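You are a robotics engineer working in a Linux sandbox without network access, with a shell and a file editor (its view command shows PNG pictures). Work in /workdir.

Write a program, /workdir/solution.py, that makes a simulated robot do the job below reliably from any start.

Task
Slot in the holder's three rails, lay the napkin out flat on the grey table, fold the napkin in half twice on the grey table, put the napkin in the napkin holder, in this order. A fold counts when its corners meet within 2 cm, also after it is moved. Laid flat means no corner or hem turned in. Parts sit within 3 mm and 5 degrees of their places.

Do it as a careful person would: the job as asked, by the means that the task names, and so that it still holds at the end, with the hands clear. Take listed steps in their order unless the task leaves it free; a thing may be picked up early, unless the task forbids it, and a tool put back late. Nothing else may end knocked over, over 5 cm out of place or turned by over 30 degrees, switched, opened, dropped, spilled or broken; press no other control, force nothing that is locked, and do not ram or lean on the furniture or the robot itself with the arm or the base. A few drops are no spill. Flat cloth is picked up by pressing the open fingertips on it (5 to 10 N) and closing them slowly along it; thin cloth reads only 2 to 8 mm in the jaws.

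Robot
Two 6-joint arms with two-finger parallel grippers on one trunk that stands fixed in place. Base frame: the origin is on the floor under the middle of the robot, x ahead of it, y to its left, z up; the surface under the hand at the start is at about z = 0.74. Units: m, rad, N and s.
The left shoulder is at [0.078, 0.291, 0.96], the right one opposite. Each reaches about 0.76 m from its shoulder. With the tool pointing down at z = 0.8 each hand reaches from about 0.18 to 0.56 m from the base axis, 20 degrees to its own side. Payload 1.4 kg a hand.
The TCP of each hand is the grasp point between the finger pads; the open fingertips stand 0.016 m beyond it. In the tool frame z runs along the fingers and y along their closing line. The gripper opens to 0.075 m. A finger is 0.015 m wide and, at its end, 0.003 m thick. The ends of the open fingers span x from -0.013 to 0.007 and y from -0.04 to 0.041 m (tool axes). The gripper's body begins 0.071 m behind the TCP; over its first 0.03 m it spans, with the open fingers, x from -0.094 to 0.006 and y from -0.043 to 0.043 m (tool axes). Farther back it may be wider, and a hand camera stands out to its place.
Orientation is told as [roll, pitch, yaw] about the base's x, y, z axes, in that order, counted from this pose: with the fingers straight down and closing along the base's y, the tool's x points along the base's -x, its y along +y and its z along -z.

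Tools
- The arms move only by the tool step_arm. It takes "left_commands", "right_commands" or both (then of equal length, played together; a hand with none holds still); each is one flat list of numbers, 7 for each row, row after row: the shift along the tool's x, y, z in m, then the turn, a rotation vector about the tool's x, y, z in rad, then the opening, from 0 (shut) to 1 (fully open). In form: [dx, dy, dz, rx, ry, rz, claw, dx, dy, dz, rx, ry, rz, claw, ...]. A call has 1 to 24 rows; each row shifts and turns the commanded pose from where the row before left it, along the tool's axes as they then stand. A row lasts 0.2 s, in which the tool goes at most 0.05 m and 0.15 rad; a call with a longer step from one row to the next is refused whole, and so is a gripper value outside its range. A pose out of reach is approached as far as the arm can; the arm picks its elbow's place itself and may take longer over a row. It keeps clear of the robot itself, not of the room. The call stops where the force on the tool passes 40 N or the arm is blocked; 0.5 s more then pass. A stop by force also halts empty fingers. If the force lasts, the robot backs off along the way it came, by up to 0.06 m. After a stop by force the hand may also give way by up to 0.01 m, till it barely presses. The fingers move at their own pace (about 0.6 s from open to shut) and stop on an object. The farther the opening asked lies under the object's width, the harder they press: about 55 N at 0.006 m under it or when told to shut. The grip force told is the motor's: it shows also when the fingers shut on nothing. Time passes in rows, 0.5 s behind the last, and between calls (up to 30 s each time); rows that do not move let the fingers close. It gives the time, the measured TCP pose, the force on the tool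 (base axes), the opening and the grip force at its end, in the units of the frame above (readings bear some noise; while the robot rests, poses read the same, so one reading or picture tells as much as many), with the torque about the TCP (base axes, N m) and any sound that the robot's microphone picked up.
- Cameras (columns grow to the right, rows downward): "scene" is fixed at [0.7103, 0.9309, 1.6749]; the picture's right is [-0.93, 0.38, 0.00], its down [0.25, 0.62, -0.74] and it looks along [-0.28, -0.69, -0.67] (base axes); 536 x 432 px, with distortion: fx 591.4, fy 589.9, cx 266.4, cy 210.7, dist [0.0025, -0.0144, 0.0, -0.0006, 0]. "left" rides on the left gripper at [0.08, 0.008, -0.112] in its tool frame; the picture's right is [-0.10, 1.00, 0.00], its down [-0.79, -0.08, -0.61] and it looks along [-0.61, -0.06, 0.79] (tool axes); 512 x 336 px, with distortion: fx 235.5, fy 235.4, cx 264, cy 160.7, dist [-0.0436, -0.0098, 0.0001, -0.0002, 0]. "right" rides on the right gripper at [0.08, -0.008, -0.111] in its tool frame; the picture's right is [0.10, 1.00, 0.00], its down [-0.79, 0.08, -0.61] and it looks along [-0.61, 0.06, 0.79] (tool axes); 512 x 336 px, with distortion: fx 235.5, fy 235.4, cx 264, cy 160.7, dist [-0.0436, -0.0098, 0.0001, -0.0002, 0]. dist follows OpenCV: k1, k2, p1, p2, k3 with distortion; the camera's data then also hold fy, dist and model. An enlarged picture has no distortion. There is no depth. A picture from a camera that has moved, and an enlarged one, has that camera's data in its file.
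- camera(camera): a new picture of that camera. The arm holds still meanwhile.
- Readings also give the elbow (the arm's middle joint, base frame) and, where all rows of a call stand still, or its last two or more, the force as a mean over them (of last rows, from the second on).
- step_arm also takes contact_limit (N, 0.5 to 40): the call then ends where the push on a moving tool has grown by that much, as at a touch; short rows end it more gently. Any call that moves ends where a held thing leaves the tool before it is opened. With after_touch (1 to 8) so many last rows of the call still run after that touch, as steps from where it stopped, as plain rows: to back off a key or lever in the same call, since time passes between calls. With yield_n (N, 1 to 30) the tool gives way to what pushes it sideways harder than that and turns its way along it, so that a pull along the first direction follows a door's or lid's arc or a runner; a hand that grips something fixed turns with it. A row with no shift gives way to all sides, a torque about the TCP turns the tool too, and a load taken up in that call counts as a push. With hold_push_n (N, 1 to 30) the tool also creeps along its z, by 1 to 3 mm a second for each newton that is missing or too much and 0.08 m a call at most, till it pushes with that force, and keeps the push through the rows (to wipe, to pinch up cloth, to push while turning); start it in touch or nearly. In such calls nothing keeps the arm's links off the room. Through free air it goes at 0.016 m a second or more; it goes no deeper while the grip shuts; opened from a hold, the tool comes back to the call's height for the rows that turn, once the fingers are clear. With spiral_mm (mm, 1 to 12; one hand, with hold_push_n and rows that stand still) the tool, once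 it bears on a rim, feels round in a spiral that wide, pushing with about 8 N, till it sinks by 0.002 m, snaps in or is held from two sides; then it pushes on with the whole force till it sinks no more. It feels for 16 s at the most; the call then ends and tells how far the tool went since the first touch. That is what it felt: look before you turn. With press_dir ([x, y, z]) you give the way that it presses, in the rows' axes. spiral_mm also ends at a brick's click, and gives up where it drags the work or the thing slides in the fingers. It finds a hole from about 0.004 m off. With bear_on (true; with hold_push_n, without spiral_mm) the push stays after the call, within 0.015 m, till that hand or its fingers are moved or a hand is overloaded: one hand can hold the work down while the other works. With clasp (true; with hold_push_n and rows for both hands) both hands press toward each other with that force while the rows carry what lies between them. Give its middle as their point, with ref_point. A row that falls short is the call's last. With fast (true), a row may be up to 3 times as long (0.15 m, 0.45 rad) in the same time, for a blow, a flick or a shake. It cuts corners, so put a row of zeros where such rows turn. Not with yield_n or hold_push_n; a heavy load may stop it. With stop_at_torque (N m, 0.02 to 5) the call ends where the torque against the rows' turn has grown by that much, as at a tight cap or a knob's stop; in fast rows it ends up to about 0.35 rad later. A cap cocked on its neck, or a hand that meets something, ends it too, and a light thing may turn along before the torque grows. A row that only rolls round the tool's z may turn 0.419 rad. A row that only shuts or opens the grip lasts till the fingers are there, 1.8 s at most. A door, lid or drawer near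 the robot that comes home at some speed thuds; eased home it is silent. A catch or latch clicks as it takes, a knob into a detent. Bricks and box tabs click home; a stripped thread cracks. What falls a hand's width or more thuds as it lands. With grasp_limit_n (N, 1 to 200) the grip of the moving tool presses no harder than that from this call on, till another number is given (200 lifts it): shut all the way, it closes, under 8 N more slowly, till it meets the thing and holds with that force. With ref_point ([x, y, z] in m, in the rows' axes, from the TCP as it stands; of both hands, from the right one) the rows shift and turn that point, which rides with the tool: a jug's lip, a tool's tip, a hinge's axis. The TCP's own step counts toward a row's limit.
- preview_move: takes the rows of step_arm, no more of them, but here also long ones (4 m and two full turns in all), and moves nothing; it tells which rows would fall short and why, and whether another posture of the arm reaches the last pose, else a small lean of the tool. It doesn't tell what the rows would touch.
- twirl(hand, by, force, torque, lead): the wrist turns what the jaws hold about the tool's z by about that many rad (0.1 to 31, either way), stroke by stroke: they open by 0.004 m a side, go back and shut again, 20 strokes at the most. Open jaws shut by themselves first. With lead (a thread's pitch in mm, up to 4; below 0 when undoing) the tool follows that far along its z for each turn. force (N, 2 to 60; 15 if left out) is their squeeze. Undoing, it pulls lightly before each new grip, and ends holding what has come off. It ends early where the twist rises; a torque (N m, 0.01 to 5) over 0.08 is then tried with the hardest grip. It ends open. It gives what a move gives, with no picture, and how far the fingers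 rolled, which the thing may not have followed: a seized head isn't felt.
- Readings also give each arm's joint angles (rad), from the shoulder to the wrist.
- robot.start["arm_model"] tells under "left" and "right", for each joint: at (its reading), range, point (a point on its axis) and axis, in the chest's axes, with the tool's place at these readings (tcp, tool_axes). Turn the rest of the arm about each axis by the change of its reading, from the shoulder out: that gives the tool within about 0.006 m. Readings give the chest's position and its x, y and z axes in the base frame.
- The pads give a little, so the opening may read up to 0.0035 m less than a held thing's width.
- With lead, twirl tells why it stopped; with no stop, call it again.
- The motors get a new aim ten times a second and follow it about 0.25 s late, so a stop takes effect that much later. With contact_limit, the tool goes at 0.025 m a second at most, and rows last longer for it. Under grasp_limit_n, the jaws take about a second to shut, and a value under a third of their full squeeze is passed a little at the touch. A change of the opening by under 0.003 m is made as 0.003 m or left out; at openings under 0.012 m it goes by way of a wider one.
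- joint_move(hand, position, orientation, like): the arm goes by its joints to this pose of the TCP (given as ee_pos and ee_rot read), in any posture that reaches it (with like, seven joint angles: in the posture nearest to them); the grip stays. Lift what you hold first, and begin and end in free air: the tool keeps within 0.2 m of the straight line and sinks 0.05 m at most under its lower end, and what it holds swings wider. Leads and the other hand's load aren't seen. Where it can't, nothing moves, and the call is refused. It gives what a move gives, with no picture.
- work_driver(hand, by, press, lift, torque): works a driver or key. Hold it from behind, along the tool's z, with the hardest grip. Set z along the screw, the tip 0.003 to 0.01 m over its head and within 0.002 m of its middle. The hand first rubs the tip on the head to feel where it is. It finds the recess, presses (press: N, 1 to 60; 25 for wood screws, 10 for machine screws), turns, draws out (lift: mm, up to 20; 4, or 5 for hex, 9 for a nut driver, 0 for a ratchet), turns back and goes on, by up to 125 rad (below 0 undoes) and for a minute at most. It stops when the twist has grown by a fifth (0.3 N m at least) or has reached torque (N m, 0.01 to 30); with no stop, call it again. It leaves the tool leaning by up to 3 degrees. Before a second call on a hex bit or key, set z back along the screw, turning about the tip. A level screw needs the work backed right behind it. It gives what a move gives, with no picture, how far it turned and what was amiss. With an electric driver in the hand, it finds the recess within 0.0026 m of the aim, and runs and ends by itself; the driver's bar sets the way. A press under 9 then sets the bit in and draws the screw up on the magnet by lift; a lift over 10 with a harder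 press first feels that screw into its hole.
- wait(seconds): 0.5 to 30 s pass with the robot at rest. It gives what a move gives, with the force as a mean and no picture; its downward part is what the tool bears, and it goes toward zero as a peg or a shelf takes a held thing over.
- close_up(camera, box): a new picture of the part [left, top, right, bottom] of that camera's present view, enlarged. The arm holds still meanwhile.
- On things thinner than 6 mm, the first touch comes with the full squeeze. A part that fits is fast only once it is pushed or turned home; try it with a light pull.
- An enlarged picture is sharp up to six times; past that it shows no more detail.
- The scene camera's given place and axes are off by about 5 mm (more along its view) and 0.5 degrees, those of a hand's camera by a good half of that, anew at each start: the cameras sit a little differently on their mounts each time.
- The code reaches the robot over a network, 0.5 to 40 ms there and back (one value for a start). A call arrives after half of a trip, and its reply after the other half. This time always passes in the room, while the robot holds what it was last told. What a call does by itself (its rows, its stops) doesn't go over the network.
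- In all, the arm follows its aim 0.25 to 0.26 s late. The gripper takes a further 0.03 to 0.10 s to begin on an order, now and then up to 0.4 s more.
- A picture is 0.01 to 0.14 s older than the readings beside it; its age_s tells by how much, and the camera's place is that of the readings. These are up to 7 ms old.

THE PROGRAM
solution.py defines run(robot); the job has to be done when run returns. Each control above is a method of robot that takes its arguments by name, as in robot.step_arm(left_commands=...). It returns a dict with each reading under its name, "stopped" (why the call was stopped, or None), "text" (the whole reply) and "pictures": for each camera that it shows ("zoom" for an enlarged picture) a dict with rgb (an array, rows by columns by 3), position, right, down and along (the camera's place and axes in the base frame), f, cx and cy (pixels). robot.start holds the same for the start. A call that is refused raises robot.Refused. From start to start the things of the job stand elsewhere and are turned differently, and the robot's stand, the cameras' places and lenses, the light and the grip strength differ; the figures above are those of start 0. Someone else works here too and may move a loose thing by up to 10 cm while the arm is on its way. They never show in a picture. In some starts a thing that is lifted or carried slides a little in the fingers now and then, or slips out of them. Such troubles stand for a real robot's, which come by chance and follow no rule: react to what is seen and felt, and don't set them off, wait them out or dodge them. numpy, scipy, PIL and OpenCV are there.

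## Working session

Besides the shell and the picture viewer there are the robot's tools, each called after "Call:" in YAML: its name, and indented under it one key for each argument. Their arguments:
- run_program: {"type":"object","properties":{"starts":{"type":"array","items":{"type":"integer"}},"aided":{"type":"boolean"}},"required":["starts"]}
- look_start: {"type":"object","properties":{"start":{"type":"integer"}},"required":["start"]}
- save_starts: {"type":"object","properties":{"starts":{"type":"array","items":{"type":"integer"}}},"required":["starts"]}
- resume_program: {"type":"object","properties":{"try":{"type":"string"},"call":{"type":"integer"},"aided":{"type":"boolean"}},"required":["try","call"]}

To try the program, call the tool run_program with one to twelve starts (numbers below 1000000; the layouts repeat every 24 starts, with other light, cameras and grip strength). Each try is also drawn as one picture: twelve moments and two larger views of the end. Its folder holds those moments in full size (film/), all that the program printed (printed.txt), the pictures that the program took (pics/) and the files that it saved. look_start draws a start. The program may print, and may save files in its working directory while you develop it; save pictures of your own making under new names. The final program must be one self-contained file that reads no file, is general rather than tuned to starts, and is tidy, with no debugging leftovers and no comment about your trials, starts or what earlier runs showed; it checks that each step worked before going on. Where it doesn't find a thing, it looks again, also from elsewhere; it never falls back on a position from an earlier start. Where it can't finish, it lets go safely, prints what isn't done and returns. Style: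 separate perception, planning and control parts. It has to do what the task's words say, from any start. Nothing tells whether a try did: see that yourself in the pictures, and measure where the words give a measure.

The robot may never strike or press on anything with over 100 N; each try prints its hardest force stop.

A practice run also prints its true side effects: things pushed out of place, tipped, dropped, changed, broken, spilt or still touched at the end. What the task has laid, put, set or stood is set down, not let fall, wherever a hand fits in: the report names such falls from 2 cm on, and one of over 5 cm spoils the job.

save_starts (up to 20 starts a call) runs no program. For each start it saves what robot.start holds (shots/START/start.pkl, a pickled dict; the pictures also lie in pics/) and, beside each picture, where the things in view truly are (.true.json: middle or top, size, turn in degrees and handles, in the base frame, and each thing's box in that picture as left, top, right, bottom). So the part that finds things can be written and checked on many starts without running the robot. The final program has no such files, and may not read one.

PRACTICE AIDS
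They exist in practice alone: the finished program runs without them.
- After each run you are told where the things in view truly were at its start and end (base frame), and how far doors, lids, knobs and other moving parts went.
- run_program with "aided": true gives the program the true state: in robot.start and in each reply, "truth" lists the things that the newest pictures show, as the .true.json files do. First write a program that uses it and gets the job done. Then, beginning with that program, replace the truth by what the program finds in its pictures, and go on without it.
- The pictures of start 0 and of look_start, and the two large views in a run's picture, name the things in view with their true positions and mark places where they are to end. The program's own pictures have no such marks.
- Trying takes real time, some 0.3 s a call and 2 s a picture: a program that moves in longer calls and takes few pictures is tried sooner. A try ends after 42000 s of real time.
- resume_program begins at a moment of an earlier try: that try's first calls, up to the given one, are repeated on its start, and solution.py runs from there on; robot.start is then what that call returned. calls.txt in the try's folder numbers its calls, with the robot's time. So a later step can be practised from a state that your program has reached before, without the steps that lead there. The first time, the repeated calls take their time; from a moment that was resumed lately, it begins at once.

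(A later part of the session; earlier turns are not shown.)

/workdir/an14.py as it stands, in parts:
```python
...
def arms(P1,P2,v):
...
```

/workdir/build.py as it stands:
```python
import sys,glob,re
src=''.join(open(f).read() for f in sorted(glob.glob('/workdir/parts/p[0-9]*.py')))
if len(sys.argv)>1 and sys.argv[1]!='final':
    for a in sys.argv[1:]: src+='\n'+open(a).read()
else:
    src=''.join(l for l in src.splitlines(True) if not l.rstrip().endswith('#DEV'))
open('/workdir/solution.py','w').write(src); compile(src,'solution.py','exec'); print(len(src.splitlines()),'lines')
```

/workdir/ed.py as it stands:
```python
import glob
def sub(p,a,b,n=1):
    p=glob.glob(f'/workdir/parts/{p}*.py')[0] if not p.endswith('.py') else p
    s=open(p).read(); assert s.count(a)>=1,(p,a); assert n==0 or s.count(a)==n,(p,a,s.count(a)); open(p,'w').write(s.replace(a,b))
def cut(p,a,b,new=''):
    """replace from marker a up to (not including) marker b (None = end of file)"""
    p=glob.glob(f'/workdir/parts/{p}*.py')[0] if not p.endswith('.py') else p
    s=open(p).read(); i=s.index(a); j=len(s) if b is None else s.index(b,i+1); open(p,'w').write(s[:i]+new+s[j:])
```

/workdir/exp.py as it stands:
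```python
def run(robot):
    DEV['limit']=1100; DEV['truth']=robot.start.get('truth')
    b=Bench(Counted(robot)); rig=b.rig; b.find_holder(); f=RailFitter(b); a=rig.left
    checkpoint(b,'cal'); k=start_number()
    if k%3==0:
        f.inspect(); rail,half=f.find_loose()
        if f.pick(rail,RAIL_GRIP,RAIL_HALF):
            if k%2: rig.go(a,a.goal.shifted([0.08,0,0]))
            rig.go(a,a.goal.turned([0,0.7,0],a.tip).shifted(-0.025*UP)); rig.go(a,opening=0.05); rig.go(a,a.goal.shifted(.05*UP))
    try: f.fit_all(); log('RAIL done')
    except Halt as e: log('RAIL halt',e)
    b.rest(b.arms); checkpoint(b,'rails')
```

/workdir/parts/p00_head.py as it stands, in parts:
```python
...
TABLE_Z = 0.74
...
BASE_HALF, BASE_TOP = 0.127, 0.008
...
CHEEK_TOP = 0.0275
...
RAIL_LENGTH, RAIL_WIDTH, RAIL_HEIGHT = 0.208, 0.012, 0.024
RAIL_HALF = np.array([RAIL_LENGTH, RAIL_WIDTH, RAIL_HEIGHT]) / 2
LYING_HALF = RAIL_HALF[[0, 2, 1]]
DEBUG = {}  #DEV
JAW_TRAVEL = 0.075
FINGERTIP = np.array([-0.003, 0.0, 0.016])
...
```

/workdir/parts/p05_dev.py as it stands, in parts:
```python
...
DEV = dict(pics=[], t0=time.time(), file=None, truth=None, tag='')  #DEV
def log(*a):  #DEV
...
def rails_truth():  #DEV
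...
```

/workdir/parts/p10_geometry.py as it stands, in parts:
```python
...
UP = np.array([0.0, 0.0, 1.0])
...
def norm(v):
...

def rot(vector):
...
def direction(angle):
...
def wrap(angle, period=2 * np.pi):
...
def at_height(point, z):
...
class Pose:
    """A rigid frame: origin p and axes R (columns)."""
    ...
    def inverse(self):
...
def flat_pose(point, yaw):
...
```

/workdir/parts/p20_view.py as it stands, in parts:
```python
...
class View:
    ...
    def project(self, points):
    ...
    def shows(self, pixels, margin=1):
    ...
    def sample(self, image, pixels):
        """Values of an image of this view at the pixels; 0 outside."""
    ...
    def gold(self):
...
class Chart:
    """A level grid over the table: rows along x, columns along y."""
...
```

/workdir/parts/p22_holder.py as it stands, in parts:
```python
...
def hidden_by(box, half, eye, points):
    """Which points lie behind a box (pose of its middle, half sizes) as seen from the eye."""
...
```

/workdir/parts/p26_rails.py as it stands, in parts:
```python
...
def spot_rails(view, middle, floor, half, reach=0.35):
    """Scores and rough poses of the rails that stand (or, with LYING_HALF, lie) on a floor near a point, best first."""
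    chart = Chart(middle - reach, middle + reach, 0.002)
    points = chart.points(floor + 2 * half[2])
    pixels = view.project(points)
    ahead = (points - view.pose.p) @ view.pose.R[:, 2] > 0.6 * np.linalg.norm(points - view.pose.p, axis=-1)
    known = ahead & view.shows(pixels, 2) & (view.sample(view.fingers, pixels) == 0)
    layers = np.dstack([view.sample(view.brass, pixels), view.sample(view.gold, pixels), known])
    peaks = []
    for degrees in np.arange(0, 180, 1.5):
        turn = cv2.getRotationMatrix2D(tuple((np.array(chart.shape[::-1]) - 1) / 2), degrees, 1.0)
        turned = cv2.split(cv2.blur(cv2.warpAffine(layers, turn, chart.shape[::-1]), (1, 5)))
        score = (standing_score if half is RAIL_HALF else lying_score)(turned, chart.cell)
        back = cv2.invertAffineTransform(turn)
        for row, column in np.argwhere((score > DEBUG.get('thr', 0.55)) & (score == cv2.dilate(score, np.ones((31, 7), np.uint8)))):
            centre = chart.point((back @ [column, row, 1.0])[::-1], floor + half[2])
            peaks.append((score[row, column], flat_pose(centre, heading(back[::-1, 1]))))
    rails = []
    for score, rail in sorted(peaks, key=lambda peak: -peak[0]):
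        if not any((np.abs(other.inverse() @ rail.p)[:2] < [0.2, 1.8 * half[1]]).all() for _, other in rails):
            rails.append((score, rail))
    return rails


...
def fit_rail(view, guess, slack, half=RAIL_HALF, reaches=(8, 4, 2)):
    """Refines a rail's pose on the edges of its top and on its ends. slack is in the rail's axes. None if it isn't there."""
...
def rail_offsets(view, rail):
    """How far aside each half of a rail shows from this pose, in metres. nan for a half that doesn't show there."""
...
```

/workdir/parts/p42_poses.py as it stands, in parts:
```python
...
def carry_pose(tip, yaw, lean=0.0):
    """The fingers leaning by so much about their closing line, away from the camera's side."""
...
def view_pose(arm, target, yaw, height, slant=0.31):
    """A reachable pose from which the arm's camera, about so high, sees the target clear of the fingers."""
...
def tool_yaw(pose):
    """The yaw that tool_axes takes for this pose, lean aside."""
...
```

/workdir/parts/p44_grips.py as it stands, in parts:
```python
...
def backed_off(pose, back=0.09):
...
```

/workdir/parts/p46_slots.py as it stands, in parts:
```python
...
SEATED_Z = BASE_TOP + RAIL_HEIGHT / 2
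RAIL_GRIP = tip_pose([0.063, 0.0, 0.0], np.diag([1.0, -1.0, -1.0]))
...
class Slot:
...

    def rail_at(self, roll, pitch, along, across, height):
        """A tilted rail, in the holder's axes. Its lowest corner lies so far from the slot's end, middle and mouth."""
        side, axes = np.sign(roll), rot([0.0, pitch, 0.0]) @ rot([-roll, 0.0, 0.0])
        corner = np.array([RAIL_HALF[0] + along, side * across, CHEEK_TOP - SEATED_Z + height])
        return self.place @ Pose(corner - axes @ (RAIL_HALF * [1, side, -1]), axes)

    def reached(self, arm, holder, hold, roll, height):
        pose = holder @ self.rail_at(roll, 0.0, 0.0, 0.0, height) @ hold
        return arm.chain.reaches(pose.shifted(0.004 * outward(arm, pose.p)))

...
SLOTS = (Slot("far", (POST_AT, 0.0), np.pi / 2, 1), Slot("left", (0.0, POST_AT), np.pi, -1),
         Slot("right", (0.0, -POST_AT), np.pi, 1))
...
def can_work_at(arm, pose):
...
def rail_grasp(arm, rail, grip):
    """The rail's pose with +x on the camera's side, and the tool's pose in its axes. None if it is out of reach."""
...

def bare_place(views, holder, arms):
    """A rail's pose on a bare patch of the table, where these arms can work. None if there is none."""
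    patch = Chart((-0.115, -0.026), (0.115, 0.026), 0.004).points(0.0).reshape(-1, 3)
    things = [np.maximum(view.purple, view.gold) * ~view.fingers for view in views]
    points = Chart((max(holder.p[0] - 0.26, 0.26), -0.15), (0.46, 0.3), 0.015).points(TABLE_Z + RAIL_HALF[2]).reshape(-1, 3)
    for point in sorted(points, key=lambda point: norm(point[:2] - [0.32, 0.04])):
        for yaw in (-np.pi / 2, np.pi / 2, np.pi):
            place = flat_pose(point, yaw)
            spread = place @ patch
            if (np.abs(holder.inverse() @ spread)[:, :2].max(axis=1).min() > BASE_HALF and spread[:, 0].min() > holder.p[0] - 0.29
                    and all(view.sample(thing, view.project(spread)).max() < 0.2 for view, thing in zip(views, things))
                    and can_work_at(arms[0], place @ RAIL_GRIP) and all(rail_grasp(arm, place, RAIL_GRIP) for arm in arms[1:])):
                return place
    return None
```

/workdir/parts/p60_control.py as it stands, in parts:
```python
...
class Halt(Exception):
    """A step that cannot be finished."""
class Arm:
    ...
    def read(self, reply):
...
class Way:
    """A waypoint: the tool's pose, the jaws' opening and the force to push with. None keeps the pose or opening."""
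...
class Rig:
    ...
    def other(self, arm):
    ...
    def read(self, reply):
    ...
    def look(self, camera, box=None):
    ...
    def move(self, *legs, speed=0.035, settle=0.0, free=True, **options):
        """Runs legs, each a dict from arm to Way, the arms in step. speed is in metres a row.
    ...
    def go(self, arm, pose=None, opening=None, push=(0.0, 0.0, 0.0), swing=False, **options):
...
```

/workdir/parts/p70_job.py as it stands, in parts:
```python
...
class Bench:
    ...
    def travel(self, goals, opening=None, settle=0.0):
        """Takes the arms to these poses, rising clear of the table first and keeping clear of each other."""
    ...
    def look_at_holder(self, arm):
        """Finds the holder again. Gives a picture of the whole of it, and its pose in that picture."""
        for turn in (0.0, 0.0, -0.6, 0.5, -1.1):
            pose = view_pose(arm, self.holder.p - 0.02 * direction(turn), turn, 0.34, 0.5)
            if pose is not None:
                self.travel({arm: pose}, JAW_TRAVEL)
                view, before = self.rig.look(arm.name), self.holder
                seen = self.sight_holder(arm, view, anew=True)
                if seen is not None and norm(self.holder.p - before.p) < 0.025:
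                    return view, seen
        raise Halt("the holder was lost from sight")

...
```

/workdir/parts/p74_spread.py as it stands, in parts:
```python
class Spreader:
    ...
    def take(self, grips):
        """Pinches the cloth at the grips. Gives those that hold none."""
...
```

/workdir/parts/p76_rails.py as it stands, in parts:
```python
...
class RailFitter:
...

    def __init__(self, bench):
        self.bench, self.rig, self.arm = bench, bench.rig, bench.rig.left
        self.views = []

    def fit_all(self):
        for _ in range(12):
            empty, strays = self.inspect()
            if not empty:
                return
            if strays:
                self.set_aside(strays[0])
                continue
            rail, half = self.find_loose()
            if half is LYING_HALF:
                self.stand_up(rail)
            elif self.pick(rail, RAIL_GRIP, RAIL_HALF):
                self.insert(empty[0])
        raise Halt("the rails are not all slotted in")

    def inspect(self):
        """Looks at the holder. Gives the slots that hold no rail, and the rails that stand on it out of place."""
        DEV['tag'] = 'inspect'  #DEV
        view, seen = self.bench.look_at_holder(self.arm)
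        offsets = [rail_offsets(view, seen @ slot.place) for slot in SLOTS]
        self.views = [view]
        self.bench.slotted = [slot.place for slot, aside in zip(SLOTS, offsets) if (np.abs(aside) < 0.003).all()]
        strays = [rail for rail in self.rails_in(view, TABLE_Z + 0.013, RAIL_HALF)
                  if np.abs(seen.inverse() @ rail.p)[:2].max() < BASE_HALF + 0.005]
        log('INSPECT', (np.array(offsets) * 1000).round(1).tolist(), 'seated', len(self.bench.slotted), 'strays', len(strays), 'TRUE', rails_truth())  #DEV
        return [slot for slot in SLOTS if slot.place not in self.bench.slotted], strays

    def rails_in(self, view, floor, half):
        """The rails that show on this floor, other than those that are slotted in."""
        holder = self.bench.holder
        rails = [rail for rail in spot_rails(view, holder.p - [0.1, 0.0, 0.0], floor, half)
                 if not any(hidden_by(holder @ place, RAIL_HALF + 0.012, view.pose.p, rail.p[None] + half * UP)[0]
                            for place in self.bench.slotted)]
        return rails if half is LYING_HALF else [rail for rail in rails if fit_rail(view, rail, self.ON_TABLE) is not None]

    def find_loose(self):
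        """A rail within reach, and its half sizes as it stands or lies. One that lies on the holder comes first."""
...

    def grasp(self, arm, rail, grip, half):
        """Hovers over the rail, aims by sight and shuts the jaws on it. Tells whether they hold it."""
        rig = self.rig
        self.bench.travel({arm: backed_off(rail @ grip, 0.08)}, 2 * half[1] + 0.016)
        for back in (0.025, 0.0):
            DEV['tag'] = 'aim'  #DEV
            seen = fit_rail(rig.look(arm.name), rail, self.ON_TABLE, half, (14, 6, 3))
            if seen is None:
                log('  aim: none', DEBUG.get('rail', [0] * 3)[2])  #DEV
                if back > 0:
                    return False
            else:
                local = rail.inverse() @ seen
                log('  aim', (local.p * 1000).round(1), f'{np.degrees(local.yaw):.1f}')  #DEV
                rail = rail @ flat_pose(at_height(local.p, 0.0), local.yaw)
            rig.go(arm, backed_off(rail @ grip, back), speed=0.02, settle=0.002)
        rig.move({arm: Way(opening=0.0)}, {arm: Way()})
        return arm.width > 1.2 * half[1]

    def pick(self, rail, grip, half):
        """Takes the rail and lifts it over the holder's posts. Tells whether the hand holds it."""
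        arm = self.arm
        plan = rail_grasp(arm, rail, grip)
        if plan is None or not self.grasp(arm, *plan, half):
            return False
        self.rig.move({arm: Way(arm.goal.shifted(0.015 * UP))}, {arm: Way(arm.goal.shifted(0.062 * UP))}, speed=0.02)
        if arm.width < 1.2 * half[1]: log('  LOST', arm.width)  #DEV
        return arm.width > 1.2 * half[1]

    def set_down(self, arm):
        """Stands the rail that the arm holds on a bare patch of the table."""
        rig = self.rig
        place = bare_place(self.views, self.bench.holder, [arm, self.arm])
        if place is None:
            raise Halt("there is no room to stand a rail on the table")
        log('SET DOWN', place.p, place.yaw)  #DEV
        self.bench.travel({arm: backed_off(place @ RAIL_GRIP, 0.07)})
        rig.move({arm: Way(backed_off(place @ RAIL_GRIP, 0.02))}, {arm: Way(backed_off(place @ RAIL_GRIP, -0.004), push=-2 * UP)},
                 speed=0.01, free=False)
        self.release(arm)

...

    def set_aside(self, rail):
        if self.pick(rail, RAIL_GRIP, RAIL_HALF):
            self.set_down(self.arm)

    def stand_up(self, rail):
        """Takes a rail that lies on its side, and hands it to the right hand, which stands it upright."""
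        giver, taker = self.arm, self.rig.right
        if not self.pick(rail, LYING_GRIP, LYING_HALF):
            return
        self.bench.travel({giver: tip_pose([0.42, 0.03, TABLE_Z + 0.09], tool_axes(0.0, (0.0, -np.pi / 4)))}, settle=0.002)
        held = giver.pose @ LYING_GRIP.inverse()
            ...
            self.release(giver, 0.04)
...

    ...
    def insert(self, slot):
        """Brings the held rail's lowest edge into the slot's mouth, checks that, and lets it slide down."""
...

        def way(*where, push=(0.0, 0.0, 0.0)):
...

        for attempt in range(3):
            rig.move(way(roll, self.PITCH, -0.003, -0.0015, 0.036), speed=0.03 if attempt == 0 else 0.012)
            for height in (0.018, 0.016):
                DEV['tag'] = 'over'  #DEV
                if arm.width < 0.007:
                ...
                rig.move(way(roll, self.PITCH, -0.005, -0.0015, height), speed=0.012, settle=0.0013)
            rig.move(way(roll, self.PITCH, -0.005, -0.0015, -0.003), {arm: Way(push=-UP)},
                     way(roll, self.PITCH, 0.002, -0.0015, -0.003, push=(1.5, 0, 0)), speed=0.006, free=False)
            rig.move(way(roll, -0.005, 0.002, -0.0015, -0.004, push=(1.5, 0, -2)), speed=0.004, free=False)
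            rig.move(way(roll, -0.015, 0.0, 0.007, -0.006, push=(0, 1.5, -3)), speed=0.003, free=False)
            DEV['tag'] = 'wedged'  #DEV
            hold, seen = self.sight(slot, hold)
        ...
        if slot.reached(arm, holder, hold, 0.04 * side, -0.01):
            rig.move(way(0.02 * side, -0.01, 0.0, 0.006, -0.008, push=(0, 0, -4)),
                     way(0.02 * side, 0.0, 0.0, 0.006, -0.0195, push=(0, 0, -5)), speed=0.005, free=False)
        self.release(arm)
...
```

```bash
cd /workdir && cat > e1.py <<'EOF'
from ed import *
sub('p26',"DEBUG.get('thr', 0.55)","0.55")
sub('p70',"self.holder.p - 0.02 * direction(turn), turn, 0.34, 0.5)","self.holder.p - 0.04 * direction(turn), turn, 0.36, 0.55)")
cut('p46','    def rail_at','    def reached','''    def rail_at(self, roll, pitch, along, across, height, sweep=0.0):
        """A tilted rail, in the holder's axes. Its lowest corner lies so far from the slot's end, middle and mouth.

        sweep swings its other end across by that much more."""
        side = np.sign(roll)
        axes = rot(-side * sweep / RAIL_LENGTH * UP) @ rot([0.0, pitch, 0.0]) @ rot([-roll, 0.0, 0.0])
        corner = np.array([RAIL_HALF[0] + along, side * across, CHEEK_TOP - SEATED_Z + height])
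        return self.place @ Pose(corner - axes @ (RAIL_HALF * [1, side, -1]), axes)

''')
cut('p46','def bare_place',None,'''def shows_bare(views, points):
    """Whether each of these points shows in some view, and none as napkin or gold."""
    seen = np.zeros(len(points), bool)
    for view in views:
        pixels = view.project(points)
        shown = view.shows(pixels, 2) & (view.sample(view.fingers, pixels) == 0)
        if (view.sample(np.maximum(view.purple, view.gold), pixels)[shown] > 0.2).any():
            return False
        seen |= shown
    return seen.mean() > 0.97


def bare_place(views, holder, others, arms):
    """A rail's pose on a bare patch of the table, off the other rails, where these arms can work. None if there is none."""
    patch = Chart((-0.115, -0.026), (0.115, 0.026), 0.004).points(0.0).reshape(-1, 3)
    points = Chart((max(holder.p[0] - 0.26, 0.26), -0.15), (0.46, 0.3), 0.015).points(TABLE_Z + RAIL_HALF[2]).reshape(-1, 3)
    for point in sorted(points, key=lambda point: norm(point[:2] - [0.32, 0.04])):
        for yaw in (-np.pi / 2, np.pi / 2, np.pi):
            place = flat_pose(point, yaw)
            spread = place @ patch
            if (np.abs(holder.inverse() @ spread)[:, :2].max(axis=1).min() > BASE_HALF and spread[:, 0].min() > holder.p[0] - 0.29
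                    and not any((np.abs(other.inverse() @ spread)[:, :2] < [0.11, 0.012]).all(axis=1).any() for other in others)
                    and shows_bare(views, spread)
                    and can_work_at(arms[0], place @ RAIL_GRIP) and all(rail_grasp(arm, place, RAIL_GRIP) for arm in arms[1:])):
                return place
    return None


def same_rail(one, two):
    """Whether two sightings, perhaps from afar and aslant, may be of one rail."""
    offset = one.inverse() @ two
    return abs(offset.p[0]) < 0.08 and abs(offset.p[1]) < 0.03 and abs(wrap(offset.yaw, np.pi)) < 0.25
''')
cut('p76','    def __init__','    def grasp','''    def __init__(self, bench):
        self.bench, self.rig, self.arm = bench, bench.rig, bench.rig.left
        self.views, self.others = [], []

    def fit_all(self):
        for _ in range(14):
            empty = self.inspect()
            if not empty:
                return
            rail, half = self.find_loose()
            self.others = [other for other in self.others if not same_rail(rail, other)]
            if half is LYING_HALF:
                self.stand_up(rail)
            elif self.pick(rail, RAIL_GRIP, RAIL_HALF):
                if self.on_holder(rail):
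                    self.set_down(self.arm)
                else:
                    self.insert(empty[0])
        raise Halt("the rails are not all slotted in")

    def on_holder(self, rail):
        return np.abs(self.bench.holder.inverse() @ rail.p)[:2].max() < BASE_HALF + 0.008

    def inspect(self):
        """Looks at the holder. Gives the slots that hold no rail."""
        DEV['tag'] = 'inspect'  #DEV
        view, seen = self.bench.look_at_holder(self.arm)
        self.views = [view]
        self.bench.slotted = [slot.place for slot in SLOTS if is_seated(view, seen @ slot.place)]
        log('INSPECT', (np.array([rail_offsets(view, seen @ slot.place) for slot in SLOTS]) * 1000).round(1).tolist(), 'seated', len(self.bench.slotted), 'TRUE', rails_truth())  #DEV
        return [slot for slot in SLOTS if slot.place not in self.bench.slotted]

    def rails_in(self, view, half, on_holder):
        """Scores and poses of the rails that show on the holder or on the table, other than those that are slotted in."""
        holder = self.bench.holder
        floor = TABLE_Z + on_holder * (BASE_TOP + 0.005 * (half is RAIL_HALF))
        return [(score, rail) for score, rail in spot_rails(view, holder.p - [0.1, 0.0, 0.0], floor, half)
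                if self.on_holder(rail) == on_holder
                and not any(hidden_by(holder @ place, RAIL_HALF + 0.012, view.pose.p, rail.p[None] + half * UP)[0]
                            for place in self.bench.slotted)
                and (half is LYING_HALF or fit_rail(view, rail, self.ON_TABLE) is not None)]

    def find_loose(self):
        """The rail to take next, and its half sizes as it stands or lies. Those that are astray come first."""
        bench, arm = self.bench, self.arm
        strays, doubted = [rail for _, rail in self.rails_in(self.views[0], RAIL_HALF, True)], []
        for shift in ((-0.2, 0.06, 0.0), (-0.2, -0.1, 0.0), (-0.1, -0.22, 0.0), (0.02, -0.1, 0.0), (-0.12, 0.18, 0.0)):
            DEV['tag'] = 'rails'  #DEV
            pose = view_pose(arm, bench.holder.p + shift, -np.pi / 2, 0.33, 0.45)
            if pose is None:
                continue
            bench.travel({arm: pose}, JAW_TRAVEL)
            self.views.append(self.rig.look(arm.name))
            self.others = [rail for _, rail in self.rails_in(self.views[-1], RAIL_HALF, False)]
            log('RAILS', [(r.p[:2].round(3).tolist(), round(np.degrees(r.yaw))) for r in self.others], 'strays', len(strays))  #DEV
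            lying = []
            if len(self.others) + len(bench.slotted) < len(SLOTS):
                lying = sorted((sighting for view in self.views for on_holder in (True, False)
                                for sighting in self.rails_in(view, LYING_HALF, on_holder)), key=lambda sighting: -sighting[0])
                log('LYING', [(r.p[:2].round(3).tolist(), round(np.degrees(r.yaw)), round(float(s), 2)) for s, r in lying])  #DEV
            for rail in strays + [rail for _, rail in lying[:4]] + sorted(self.others, key=lambda rail: -rail.p[0]):
                if not any(same_rail(rail, other) for other in doubted):
                    found = self.examine(rail)
                    if found is not None:
                        return found
                    doubted.append(rail)
        raise Halt("a rail was not found")

    def examine(self, rail):
        """Looks down along a rail that was spotted. Gives its pose and half sizes, or None if there is none to take."""
        arm = self.arm
        DEV['tag'] = 'examine'  #DEV
        plan = rail_grasp(arm, rail, RAIL_GRIP)
        pose = plan and view_pose(arm, rail.p, plan[0].yaw + np.pi, 0.3, 0.35)
        if pose is None:
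            return None
        self.bench.travel({arm: pose}, JAW_TRAVEL)
        self.views.append(self.rig.look(arm.name))
        found = [(score, seen, half) for half in (RAIL_HALF, LYING_HALF) for on_holder in (True, False)
                 for score, seen in self.rails_in(self.views[-1], half, on_holder) if same_rail(rail, seen) and score > 0.62]
        log('  EXAMINE', rail.p[:2].round(3), [(r.p[:2].round(3).tolist(), round(np.degrees(r.yaw)), round(float(s), 2), 'lying' * (h is LYING_HALF)) for s, r, h in found])  #DEV
        return max(found, key=lambda sighting: sighting[0] - 10 * abs(rail.inverse() @ sighting[1].p)[1])[1:] if found else None

''')
cut('p76','    def grasp','    def pick','''    def grasp(self, arm, rail, grip, half):
        """Hovers over the rail, aims by sight if it stands, and shuts the jaws on it. Tells whether they hold it."""
        rig = self.rig
        self.bench.travel({arm: backed_off(rail @ grip, 0.08)}, 3 * half[1] + 0.01)
        for back in (0.025, 0.0):
            DEV['tag'] = 'aim'  #DEV
            if half is RAIL_HALF:
                seen = fit_rail(rig.look(arm.name), rail, self.ON_TABLE, half, (14, 6, 3))
                if seen is None: log('  aim: none', DEBUG.get('rail', [0] * 3)[2])  #DEV
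                if seen is None and back > 0:
                    return False
                local = rail.inverse() @ (seen or rail)
                log('  aim', (local.p * 1000).round(1), f'{np.degrees(local.yaw):.1f}')  #DEV
                rail = rail @ flat_pose(at_height(local.p, 0.0), local.yaw)
            rig.go(arm, backed_off(rail @ grip, back), speed=0.02, settle=0.002)
        rig.move({arm: Way(opening=0.0)}, {arm: Way()})
        return arm.width > 1.2 * half[1]

''')
sub('p76',"bare_place(self.views, self.bench.holder, [arm, self.arm])","bare_place(self.views, self.bench.holder, self.others, [arm, self.arm])")
cut('p76','    def set_aside','    def stand_up','')
cut('p76',"        for attempt in range(3):","                DEV['tag'] = 'over'",'''        above = way(roll, self.PITCH, -0.003, -0.0015, 0.036)
        yaws = [tool_yaw(pose) for pose in (arm.goal, above[arm].pose)]
        if np.ptp(yaws) > 2:
            rig.go(arm, carry_pose((arm.tip + above[arm].pose @ FINGERTIP) / 2 + 0.01 * UP, np.mean(yaws)), speed=0.03)
        for attempt in range(3):
            rig.move(above, speed=0.03 if attempt == 0 else 0.012)
            for height in (0.018, 0.016):
''')
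cut('p76',"            rig.move(way(roll, self.PITCH, -0.005, -0.0015, -0.003)","            DEV['tag'] = 'wedged'",'''            rig.move(way(roll, self.PITCH, -0.005, -0.0015, -0.003), {arm: Way(push=-UP)},
                     way(roll, self.PITCH, 0.003, -0.0015, -0.003, push=(2, 0, 0)), speed=0.006, free=False)
            rig.move(way(roll, -0.005, 0.004, -0.0015, -0.004, push=(2, 0, -2)), speed=0.004, free=False)
            rig.move(way(roll, -0.015, 0.003, 0.007, -0.006, 0.008, push=(1, 1.5, -3)), speed=0.003, free=False)
''')
sub('p76','''            rig.move(way(0.02 * side, -0.01, 0.0, 0.006, -0.008, push=(0, 0, -4)),
                     way(0.02 * side, 0.0, 0.0, 0.006, -0.0195, push=(0, 0, -5)), speed=0.005, free=False)''','''            rig.move(way(0.02 * side, -0.01, 0.002, 0.006, -0.008, 0.004, push=(1, 0, -4)),
                     way(0.02 * side, 0.0, 0.0, 0.006, -0.0195, push=(0, 0, -5)), speed=0.005, free=False)''')
s=open('parts/p26_rails.py').read()+'''

def is_seated(view, place):
    """Whether a rail shows at this place. The more aslant the view, the more an error in height shows as one aside."""
    eye = place.inverse() @ view.pose.p
    return bool((np.abs(rail_offsets(view, place)) < 0.0025 + 0.004 * abs(eye[1]) / eye[2]).all())
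'''
open('parts/p26_rails.py','w').write(s)
EOF
python e1.py && python build.py exp.py && grep -n "def backed_off" -A3 parts/* && cat parts/p44* parts/p72* parts/p74*
```

```text
1973 lines
parts/p44_grips.py:46:def backed_off(pose, back=0.09):
parts/p44_grips.py-47-    return pose.shifted(-back * pose.R[:, 2])
parts/p44_grips.py-48-
parts/p44_grips.py-49-


# =============================================================================
# Planning: where to take the napkin
# =============================================================================

class Grip:
    """A pinch of cloth next to a tip of its outline. It raises a pleat along the hem that runs toward `toward`."""

    def __init__(self, arm, corner, toward, opening=0.05):
        self.arm, self.corner, self.toward, self.opening = arm, corner, toward, opening
        self.pose, self.cost, self.lean = None, np.inf, 0.0

    @property
    def point(self):
        return self.pose @ FINGERTIP

    @property
    def at_corner(self):
        return self.corner.flaw < 2.6

    @property
    def hem(self):
        return max(self.corner.hems, key=lambda hem: hem @ self.toward) if self.at_corner else self.toward

    def place(self, cloth, holder, margin=0.006):
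        """Finds the pinch nearest to the tip that has both fingers on the cloth. Tells whether there is one."""
        tip = self.corner.point
        pose, cost = pinch_pose(self.arm, tip + 0.03 * self.corner.inward, heading(self.hem), 1.6, holder, self.lean)
        if pose is None:
            return False
        along = unit(np.cross(pose.R[:, 1], UP))
        pads = np.array([side * self.opening / 2 * pose.R[:, 1] + s * along for side in (-1, 1) for s in (-0.006, 0.006)])
        shifts = Chart((-0.06, -0.06), (0.06, 0.06), 0.002).points(0.0).reshape(-1, 3)
        depth = ndimage.distance_transform_edt(cloth) * TABLE_CHART.cell
        index = TABLE_CHART.index((tip + shifts)[:, None] + pads)
        fits = ndimage.map_coordinates(depth, np.moveaxis(index, -1, 0), order=1).min(axis=1) > margin
        fits &= np.abs(holder.inverse() @ ((tip + shifts)[:, None] + pads))[..., :2].max(axis=-1).min(axis=1) > BASE_HALF + 0.012
        if not fits.any():
            return False
        shift = shifts[fits][np.linalg.norm(shifts[fits], axis=1).argmin()]
        self.pose, self.cost = tip_pose(at_height(tip + shift, TABLE_Z), pose.R), cost
        return True


def backed_off(pose, back=0.09):
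    return pose.shifted(-back * pose.R[:, 2])


def grip_choices(napkin):
    """The corner-like tips, and the outermost points all round."""
    choices = [corner for corner in napkin.corners if corner.flaw < 3.5]
    for angle in np.arange(0, 2 * np.pi, np.pi / 8):
        tip = napkin.points[(napkin.points @ direction(angle)).argmax()]
        if all(norm(tip - other.point) > 0.03 for other in choices):
            inward = unit(napkin.points[np.linalg.norm(napkin.points - tip, axis=1) < 0.04].mean(axis=0) - tip)
            choices.append(Corner(tip, inward, (rot(0.7 * UP) @ inward, rot(-0.7 * UP) @ inward), 4.5))
    return choices


def pair_cost(one, two, shun):
    """Small for two tips that may well be the corners of one hem, with one on the left."""
    line, span = unit(two.point - one.point), norm(two.point - one.point)
    cost = 6 * max(0.0, NAPKIN_SIDE - span) + 60 * max(0.0, span - NAPKIN_SIDE - 0.03) + 0.6 * (1 + line[1])
    for corner, toward in ((one, line), (two, -line)):
        cost += np.clip(corner.flaw, 1.4, 4.5) + sum(weight for tip, weight in shun if norm(corner.point - tip) < 0.04)
        cost += 4 * (1 - max(hem @ toward for hem in corner.hems))
    return cost - 1.5 * min(np.cross(line, one.inward)[2] * np.cross(line, two.inward)[2], 0.4)


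def choose_grips(napkin, left, right, holder, shun=()):
    """A grip for each hand, as likely as can be on two corners of one hem. None if there is no pair.

    shun lists tips, each with what it costs to take it."""
    choices = grip_choices(napkin)
    pairs = [(pair_cost(one, two, shun), one, two) for one in choices for two in choices
             if norm(two.point - one.point) > 0.15 and unit(two.point - one.point)[1] < -0.1]
    best, beyond = (np.inf, None), set()
    for cost, one, two in sorted(pairs, key=lambda pair: pair[0])[:40]:
        if cost > best[0]:
            break
        grips = [Grip(left, one, unit(two.point - one.point)), Grip(right, two, unit(one.point - two.point))]
        for lean in (0.0, 0.3, 0.6):
            for grip in grips:
                grip.lean = lean
                if (grip.arm, grip.corner) in beyond or not grip.place(napkin.mask, holder):
                    beyond.add((grip.arm, grip.corner))
            if any((grip.arm, grip.corner) in beyond for grip in grips):
                break
            if min(clearance({grip.arm: backed_off(grip.pose, back) for grip in grips}) for back in (0.0, 0.09)) > 0.03:
                best = min(best, (cost + sum(max(0.0, grip.cost - 0.4) for grip in grips), grips), key=lambda pair: pair[0])
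                break
    return best[1]


def choose_tow(napkin, arms, holder, shun=()):
    """A grip for one hand, on the likeliest corner that it reaches. None if there is none."""
    def cost(corner):
        return corner.flaw + sum(weight for tip, weight in shun if norm(corner.point - tip) < 0.04)

    for corner in sorted(grip_choices(napkin), key=cost):
        for arm in sorted(arms, key=lambda arm: norm((corner.point - arm.chain.base)[:2])):
            grip = Grip(arm, corner, outward(arm, corner.point))
            if grip.place(napkin.mask, holder):
                return grip
    return None


# =============================================================================
# The job: handling cloth
# =============================================================================

def tilted(pose, angle):
    """The pose with one finger lowered and the other raised."""
    return pose.turned(angle * unit(np.cross(pose.R[:, 1], UP)), pose @ FINGERTIP)


class ClothHands:
    """Pinches, lifts and lays the napkin."""

    PRESS = 8.0
    HOLDS = 0.0006

    def __init__(self, bench):
        self.bench, self.rig = bench, bench.rig

    def touch_down(self, poses):
        """Lowers the fingertips from just over the table onto it. Gives the poses at the height where they stand."""
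        for depth in (0.007, 0.016):
            down = {arm: Way(pose.shifted(-depth * UP)) for arm, pose in poses.items()
                    if depth < 0.01 or arm.miss[2] > -0.0035}
            if down:
                self.rig.move(down, speed=0.012, free=False)
        for arm in poses:
            arm.stay()
        return {arm: tip_pose(arm.tip, pose.R) for arm, pose in poses.items()}

    def pinch(self, poses, opening, on_table=()):
        """Presses the open fingertips on the cloth, rocks them till both bear, and shuts them. Gives the arms that hold none."""
        rig = self.rig
        rig.move({arm: Way(pose.shifted(0.015 * UP), opening) for arm, pose in poses.items()}, speed=0.025, settle=0.002)
        standing = self.touch_down(poses)
        rig.move(*[{arm: Way(tilted(pose, 0.01 * part), push=-self.PRESS * UP) for arm, pose in standing.items()}
                   for part in (1.0, 1.1, -1.0, -1.1, 0.0, 0.1)], speed=0.05, free=False)
        for arm in poses:
            log('  pressed', arm.name, ((arm.tip - poses[arm] @ FINGERTIP) * 1000).round(1), 'tilt %.1f' % np.degrees(arm.pose.R[2, 1]))  #DEV
            if arm in on_table:
                self.bench.calibration.add_touch(arm, TABLE_Z + 0.001)
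            arm.stay()
        DEV['tag'] = 'low'; [rig.look(a.name) for a in poses]  #DEV
        for _ in range(2):
            if rig.move({arm: Way(opening=0.0, push=-0.9 * self.PRESS * UP) for arm in poses},
                        *[{arm: Way(push=-part * self.PRESS * UP) for arm in poses} for part in (0.85, 0.8)],
                        speed=0.009, free=False):
                break
        rig.move({arm: Way(arm.goal.shifted(0.012 * UP)) for arm in poses}, speed=0.012)
        DEV['tag'] = 'shut'; [rig.look(a.name) for a in poses]  #DEV
        log('  widths', {a.name: a.width for a in poses}, opening)  #DEV
        return [arm for arm in poses if arm.width < self.HOLDS]

    def let_go(self, arms, opening=0.04):
        self.rig.move({arm: Way(arm.goal.shifted(0.001 * UP), opening) for arm in arms},
                      *[{arm: Way(arm.goal.shifted(rise * UP)) for arm in arms} for rise in (0.002, 0.004)],
                      {arm: Way(backed_off(arm.goal.shifted(0.04 * UP), 0.04)) for arm in arms}, speed=0.025)

    def smooth_out(self, ways, opening):
        """Lets go on the table so that each hand's outer finger draws its pleat out along that hand's way."""
        poses = {arm: tilted(arm.goal, -0.05 * np.sign(arm.goal.R[:, 1] @ way) - np.arcsin(arm.goal.R[2, 1])) for arm, way in ways.items()}
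        standing = self.touch_down({arm: tip_pose(at_height(pose @ FINGERTIP, TABLE_Z + 0.002), pose.R) for arm, pose in poses.items()})
        DEV['tag'] = 'laid'; [self.rig.look(a.name) for a in ways]  #DEV
        self.rig.move({arm: Way(push=-2.5 * UP) for arm in ways},
                      *[{arm: Way(pose.shifted(part * opening / 2 * ways[arm]), min(part, 1.0) * opening, -2.5 * UP)
                         for arm, pose in standing.items()} for part in (0.3, 0.6, 0.9, 1.2, 1.35)], speed=0.03, free=False)
        DEV['tag'] = 'smoothed'; [self.rig.look(a.name) for a in ways]  #DEV
        for arm in ways:
            arm.stay()
        self.rig.move({arm: Way(arm.goal.shifted(0.015 * UP)) for arm in ways},
                      {arm: Way(backed_off(arm.goal.shifted(0.04 * UP), 0.04)) for arm in ways}, speed=0.025)

    @staticmethod
    def abreast(yaws, middle, across, span):
        """The leg that holds the hands so far apart about a middle; across points to the left hand."""
        lean = np.clip(4 * (0.28 - span), 0.0, 0.6)
        return {arm: Way(carry_pose(middle + arm.side * span / 2 * across, yaw, lean)) for arm, yaw in yaws.items()}

    def stretch(self, yaws, middle, across, span, most):
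        """Draws the hands apart till the cloth between them is taut. Gives that span."""
        left, right = self.rig.left, self.rig.right
        reached = (left.tip - right.tip) @ across
        while span < most:
            span, before = span + 0.02, reached
            self.rig.move(self.abreast(yaws, middle, across, span), speed=0.015, free=False)
            reached = (left.tip - right.tip) @ across
            log(f'  stretch {span:.3f} reached {reached:.3f}', left.width, right.width)  #DEV
            if reached < span - 0.02 or reached < min(span - 0.008, before + 0.011):
                break
        return reached


class Spreader:
    """Lays the napkin out flat: takes two corners, lets it hang from them and draws it down on the table."""

    HANG = 0.33

    def __init__(self, bench):
        self.bench, self.rig, self.hands = bench, bench.rig, ClothHands(bench)

    def aim(self, grips):
        """Hovers over the grips and finds their tips again from close by."""
        self.bench.travel({grip.arm: backed_off(grip.pose) for grip in grips}, JAW_TRAVEL)
        DEV['tag'] = 'hover'  #DEV
        for grip in grips:
            sight = Sight(self.rig.look(grip.arm.name))
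            region = np.linalg.norm(TABLE_CHART.points(TABLE_Z) - grip.point, axis=-1) < 0.06
            near = [corner for corner in sight.corners(region)
                    if norm(corner.point - grip.corner.point) < 0.035 and corner.inward @ grip.corner.inward > 0.6]
            corner = min(near, key=lambda c: c.flaw + 50 * norm(c.point - grip.corner.point), default=None)
            if corner is not None and corner.flaw < 3.5:
                log('  re-aim', grip.arm.name, ((corner.point - grip.corner.point) * 1000).round(), f'{grip.corner.flaw:.1f} -> {corner.flaw:.1f}')  #DEV
                corner.flaw = min(corner.flaw, grip.corner.flaw)
                grip.corner = corner
            grip.place(sight.cloth | ~sight.known & region, self.bench.holder)

    def take(self, grips):
        """Pinches the cloth at the grips. Gives those that hold none."""
        for tilt in (0.0, 0.02, -0.02, 0.0):
            self.aim(grips)
            empty = self.hands.pinch({grip.arm: tilted(grip.pose, tilt) for grip in grips}, grips[0].opening,
                                     [grip.arm for grip in grips if grip.corner.flaw < 1.8])
            grips = [grip for grip in grips if grip.arm in empty]
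            if not grips:
                break
            for grip in grips:
                grip.opening += 0.004
        return grips

    def tow(self, grip):
        """Draws the napkin out by one corner, along the table. Gives where it then lies."""
        holder, arm = self.bench.holder.p, grip.arm
        first, last = holder[1] - 0.2, holder[1] - 0.56
        first, last = (first, last) if arm is self.rig.right else (max(last, -0.25), first)
        x, yaw = max(holder[0] - 0.09, 0.42), tool_yaw(grip.pose)
        self.bench.rest([self.rig.other(arm)])
        self.rig.move(*[{arm: Way(carry_pose(tip, yaw))} for tip in (
            at_height(grip.point, TABLE_Z + 0.15), [x, first, TABLE_Z + self.HANG], [x, last, TABLE_Z + 0.015])], speed=0.03)
        self.hands.let_go([arm])
        return np.array([x, (first + last) / 2, TABLE_Z])

    def lift(self, grips, top):
        """Lifts both grips till the hem hangs across at top, and draws it taut. Gives the hands' yaws and span."""
        rig, hands, across = self.rig, self.hands, direction(np.pi / 2)
        begin = {grip.arm: tool_yaw(grip.pose) for grip in grips}
        yaws = {grip.arm: begin[grip.arm] + wrap(heading(-grip.arm.side * across) - heading(grip.hem)) for grip in grips}
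        line, middle = rig.left.tip - rig.right.tip, at_height((rig.left.tip + rig.right.tip) / 2, TABLE_Z + 0.12)
        span = min(norm(line), NAPKIN_SIDE - 0.04)
        rig.move({arm: Way(arm.goal.shifted(0.08 * UP)) for arm in yaws},
                 *[hands.abreast({arm: begin[arm] + part * (yaws[arm] - begin[arm]) for arm in yaws}, middle + part * (top - middle),
                                 direction(heading(line) + part * wrap(np.pi / 2 - heading(line))), span + part * max(0.0, 0.18 - span))
                   for part in (0.25, 0.5, 0.75, 1.0)], speed=0.03)
        return yaws, hands.stretch(yaws, top, across, max(span, 0.18), 0.42)

    def hang_and_lay(self, grips):
        """Lets the napkin hang from both grips and lays it down, trailing behind them. Gives where the grips end."""
        rig, hands, holder = self.rig, self.hands, self.bench.holder.p
        neat = all(grip.at_corner for grip in grips)
        away = not neat or sum(np.cross(grips[0].toward, grip.corner.inward)[2] for grip in grips) < 0
        way, across = direction(0.0 if away else np.pi), direction(np.pi / 2)
        near, left_y = max(holder[0] - 0.275, 0.225), holder[1] - BASE_HALF - 0.025
        top = np.array([0.28 if away else near + 0.37, left_y - NAPKIN_SIDE / 2, TABLE_Z + self.HANG])
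        yaws, span = self.lift(grips, top)
        DEV['tag'] = 'hang'; rig.look('scene'); napkin_truth(f'hang span {span:.3f} away {away} neat {neat} yaws {np.round(list(yaws.values()), 2)}')  #DEV
        end = np.array([near + (0.3 if away else 0.06), left_y - max(NAPKIN_SIDE, span + 0.025) / 2, TABLE_Z + 0.012])
        low = end + 0.012 * UP - 0.015 * way
        rig.move(*[hands.abreast(yaws, top + part * (low - top), across, span) for part in np.linspace(0.2, 1, 5)],
                 hands.abreast(yaws, end, across, span), speed=0.025, free=False)
        hands.smooth_out({arm: way for arm in yaws}, 0.05)
        return [end + 0.045 * way + side * (span / 2 + 0.01) * across for side in (1, -1)], end - 0.11 * way
```

```bash
cd /workdir && sed -i "s/DEV\['limit'\]=1100/DEV['limit']=1500/" exp.py && python build.py exp.py
```

```text
1973 lines
```

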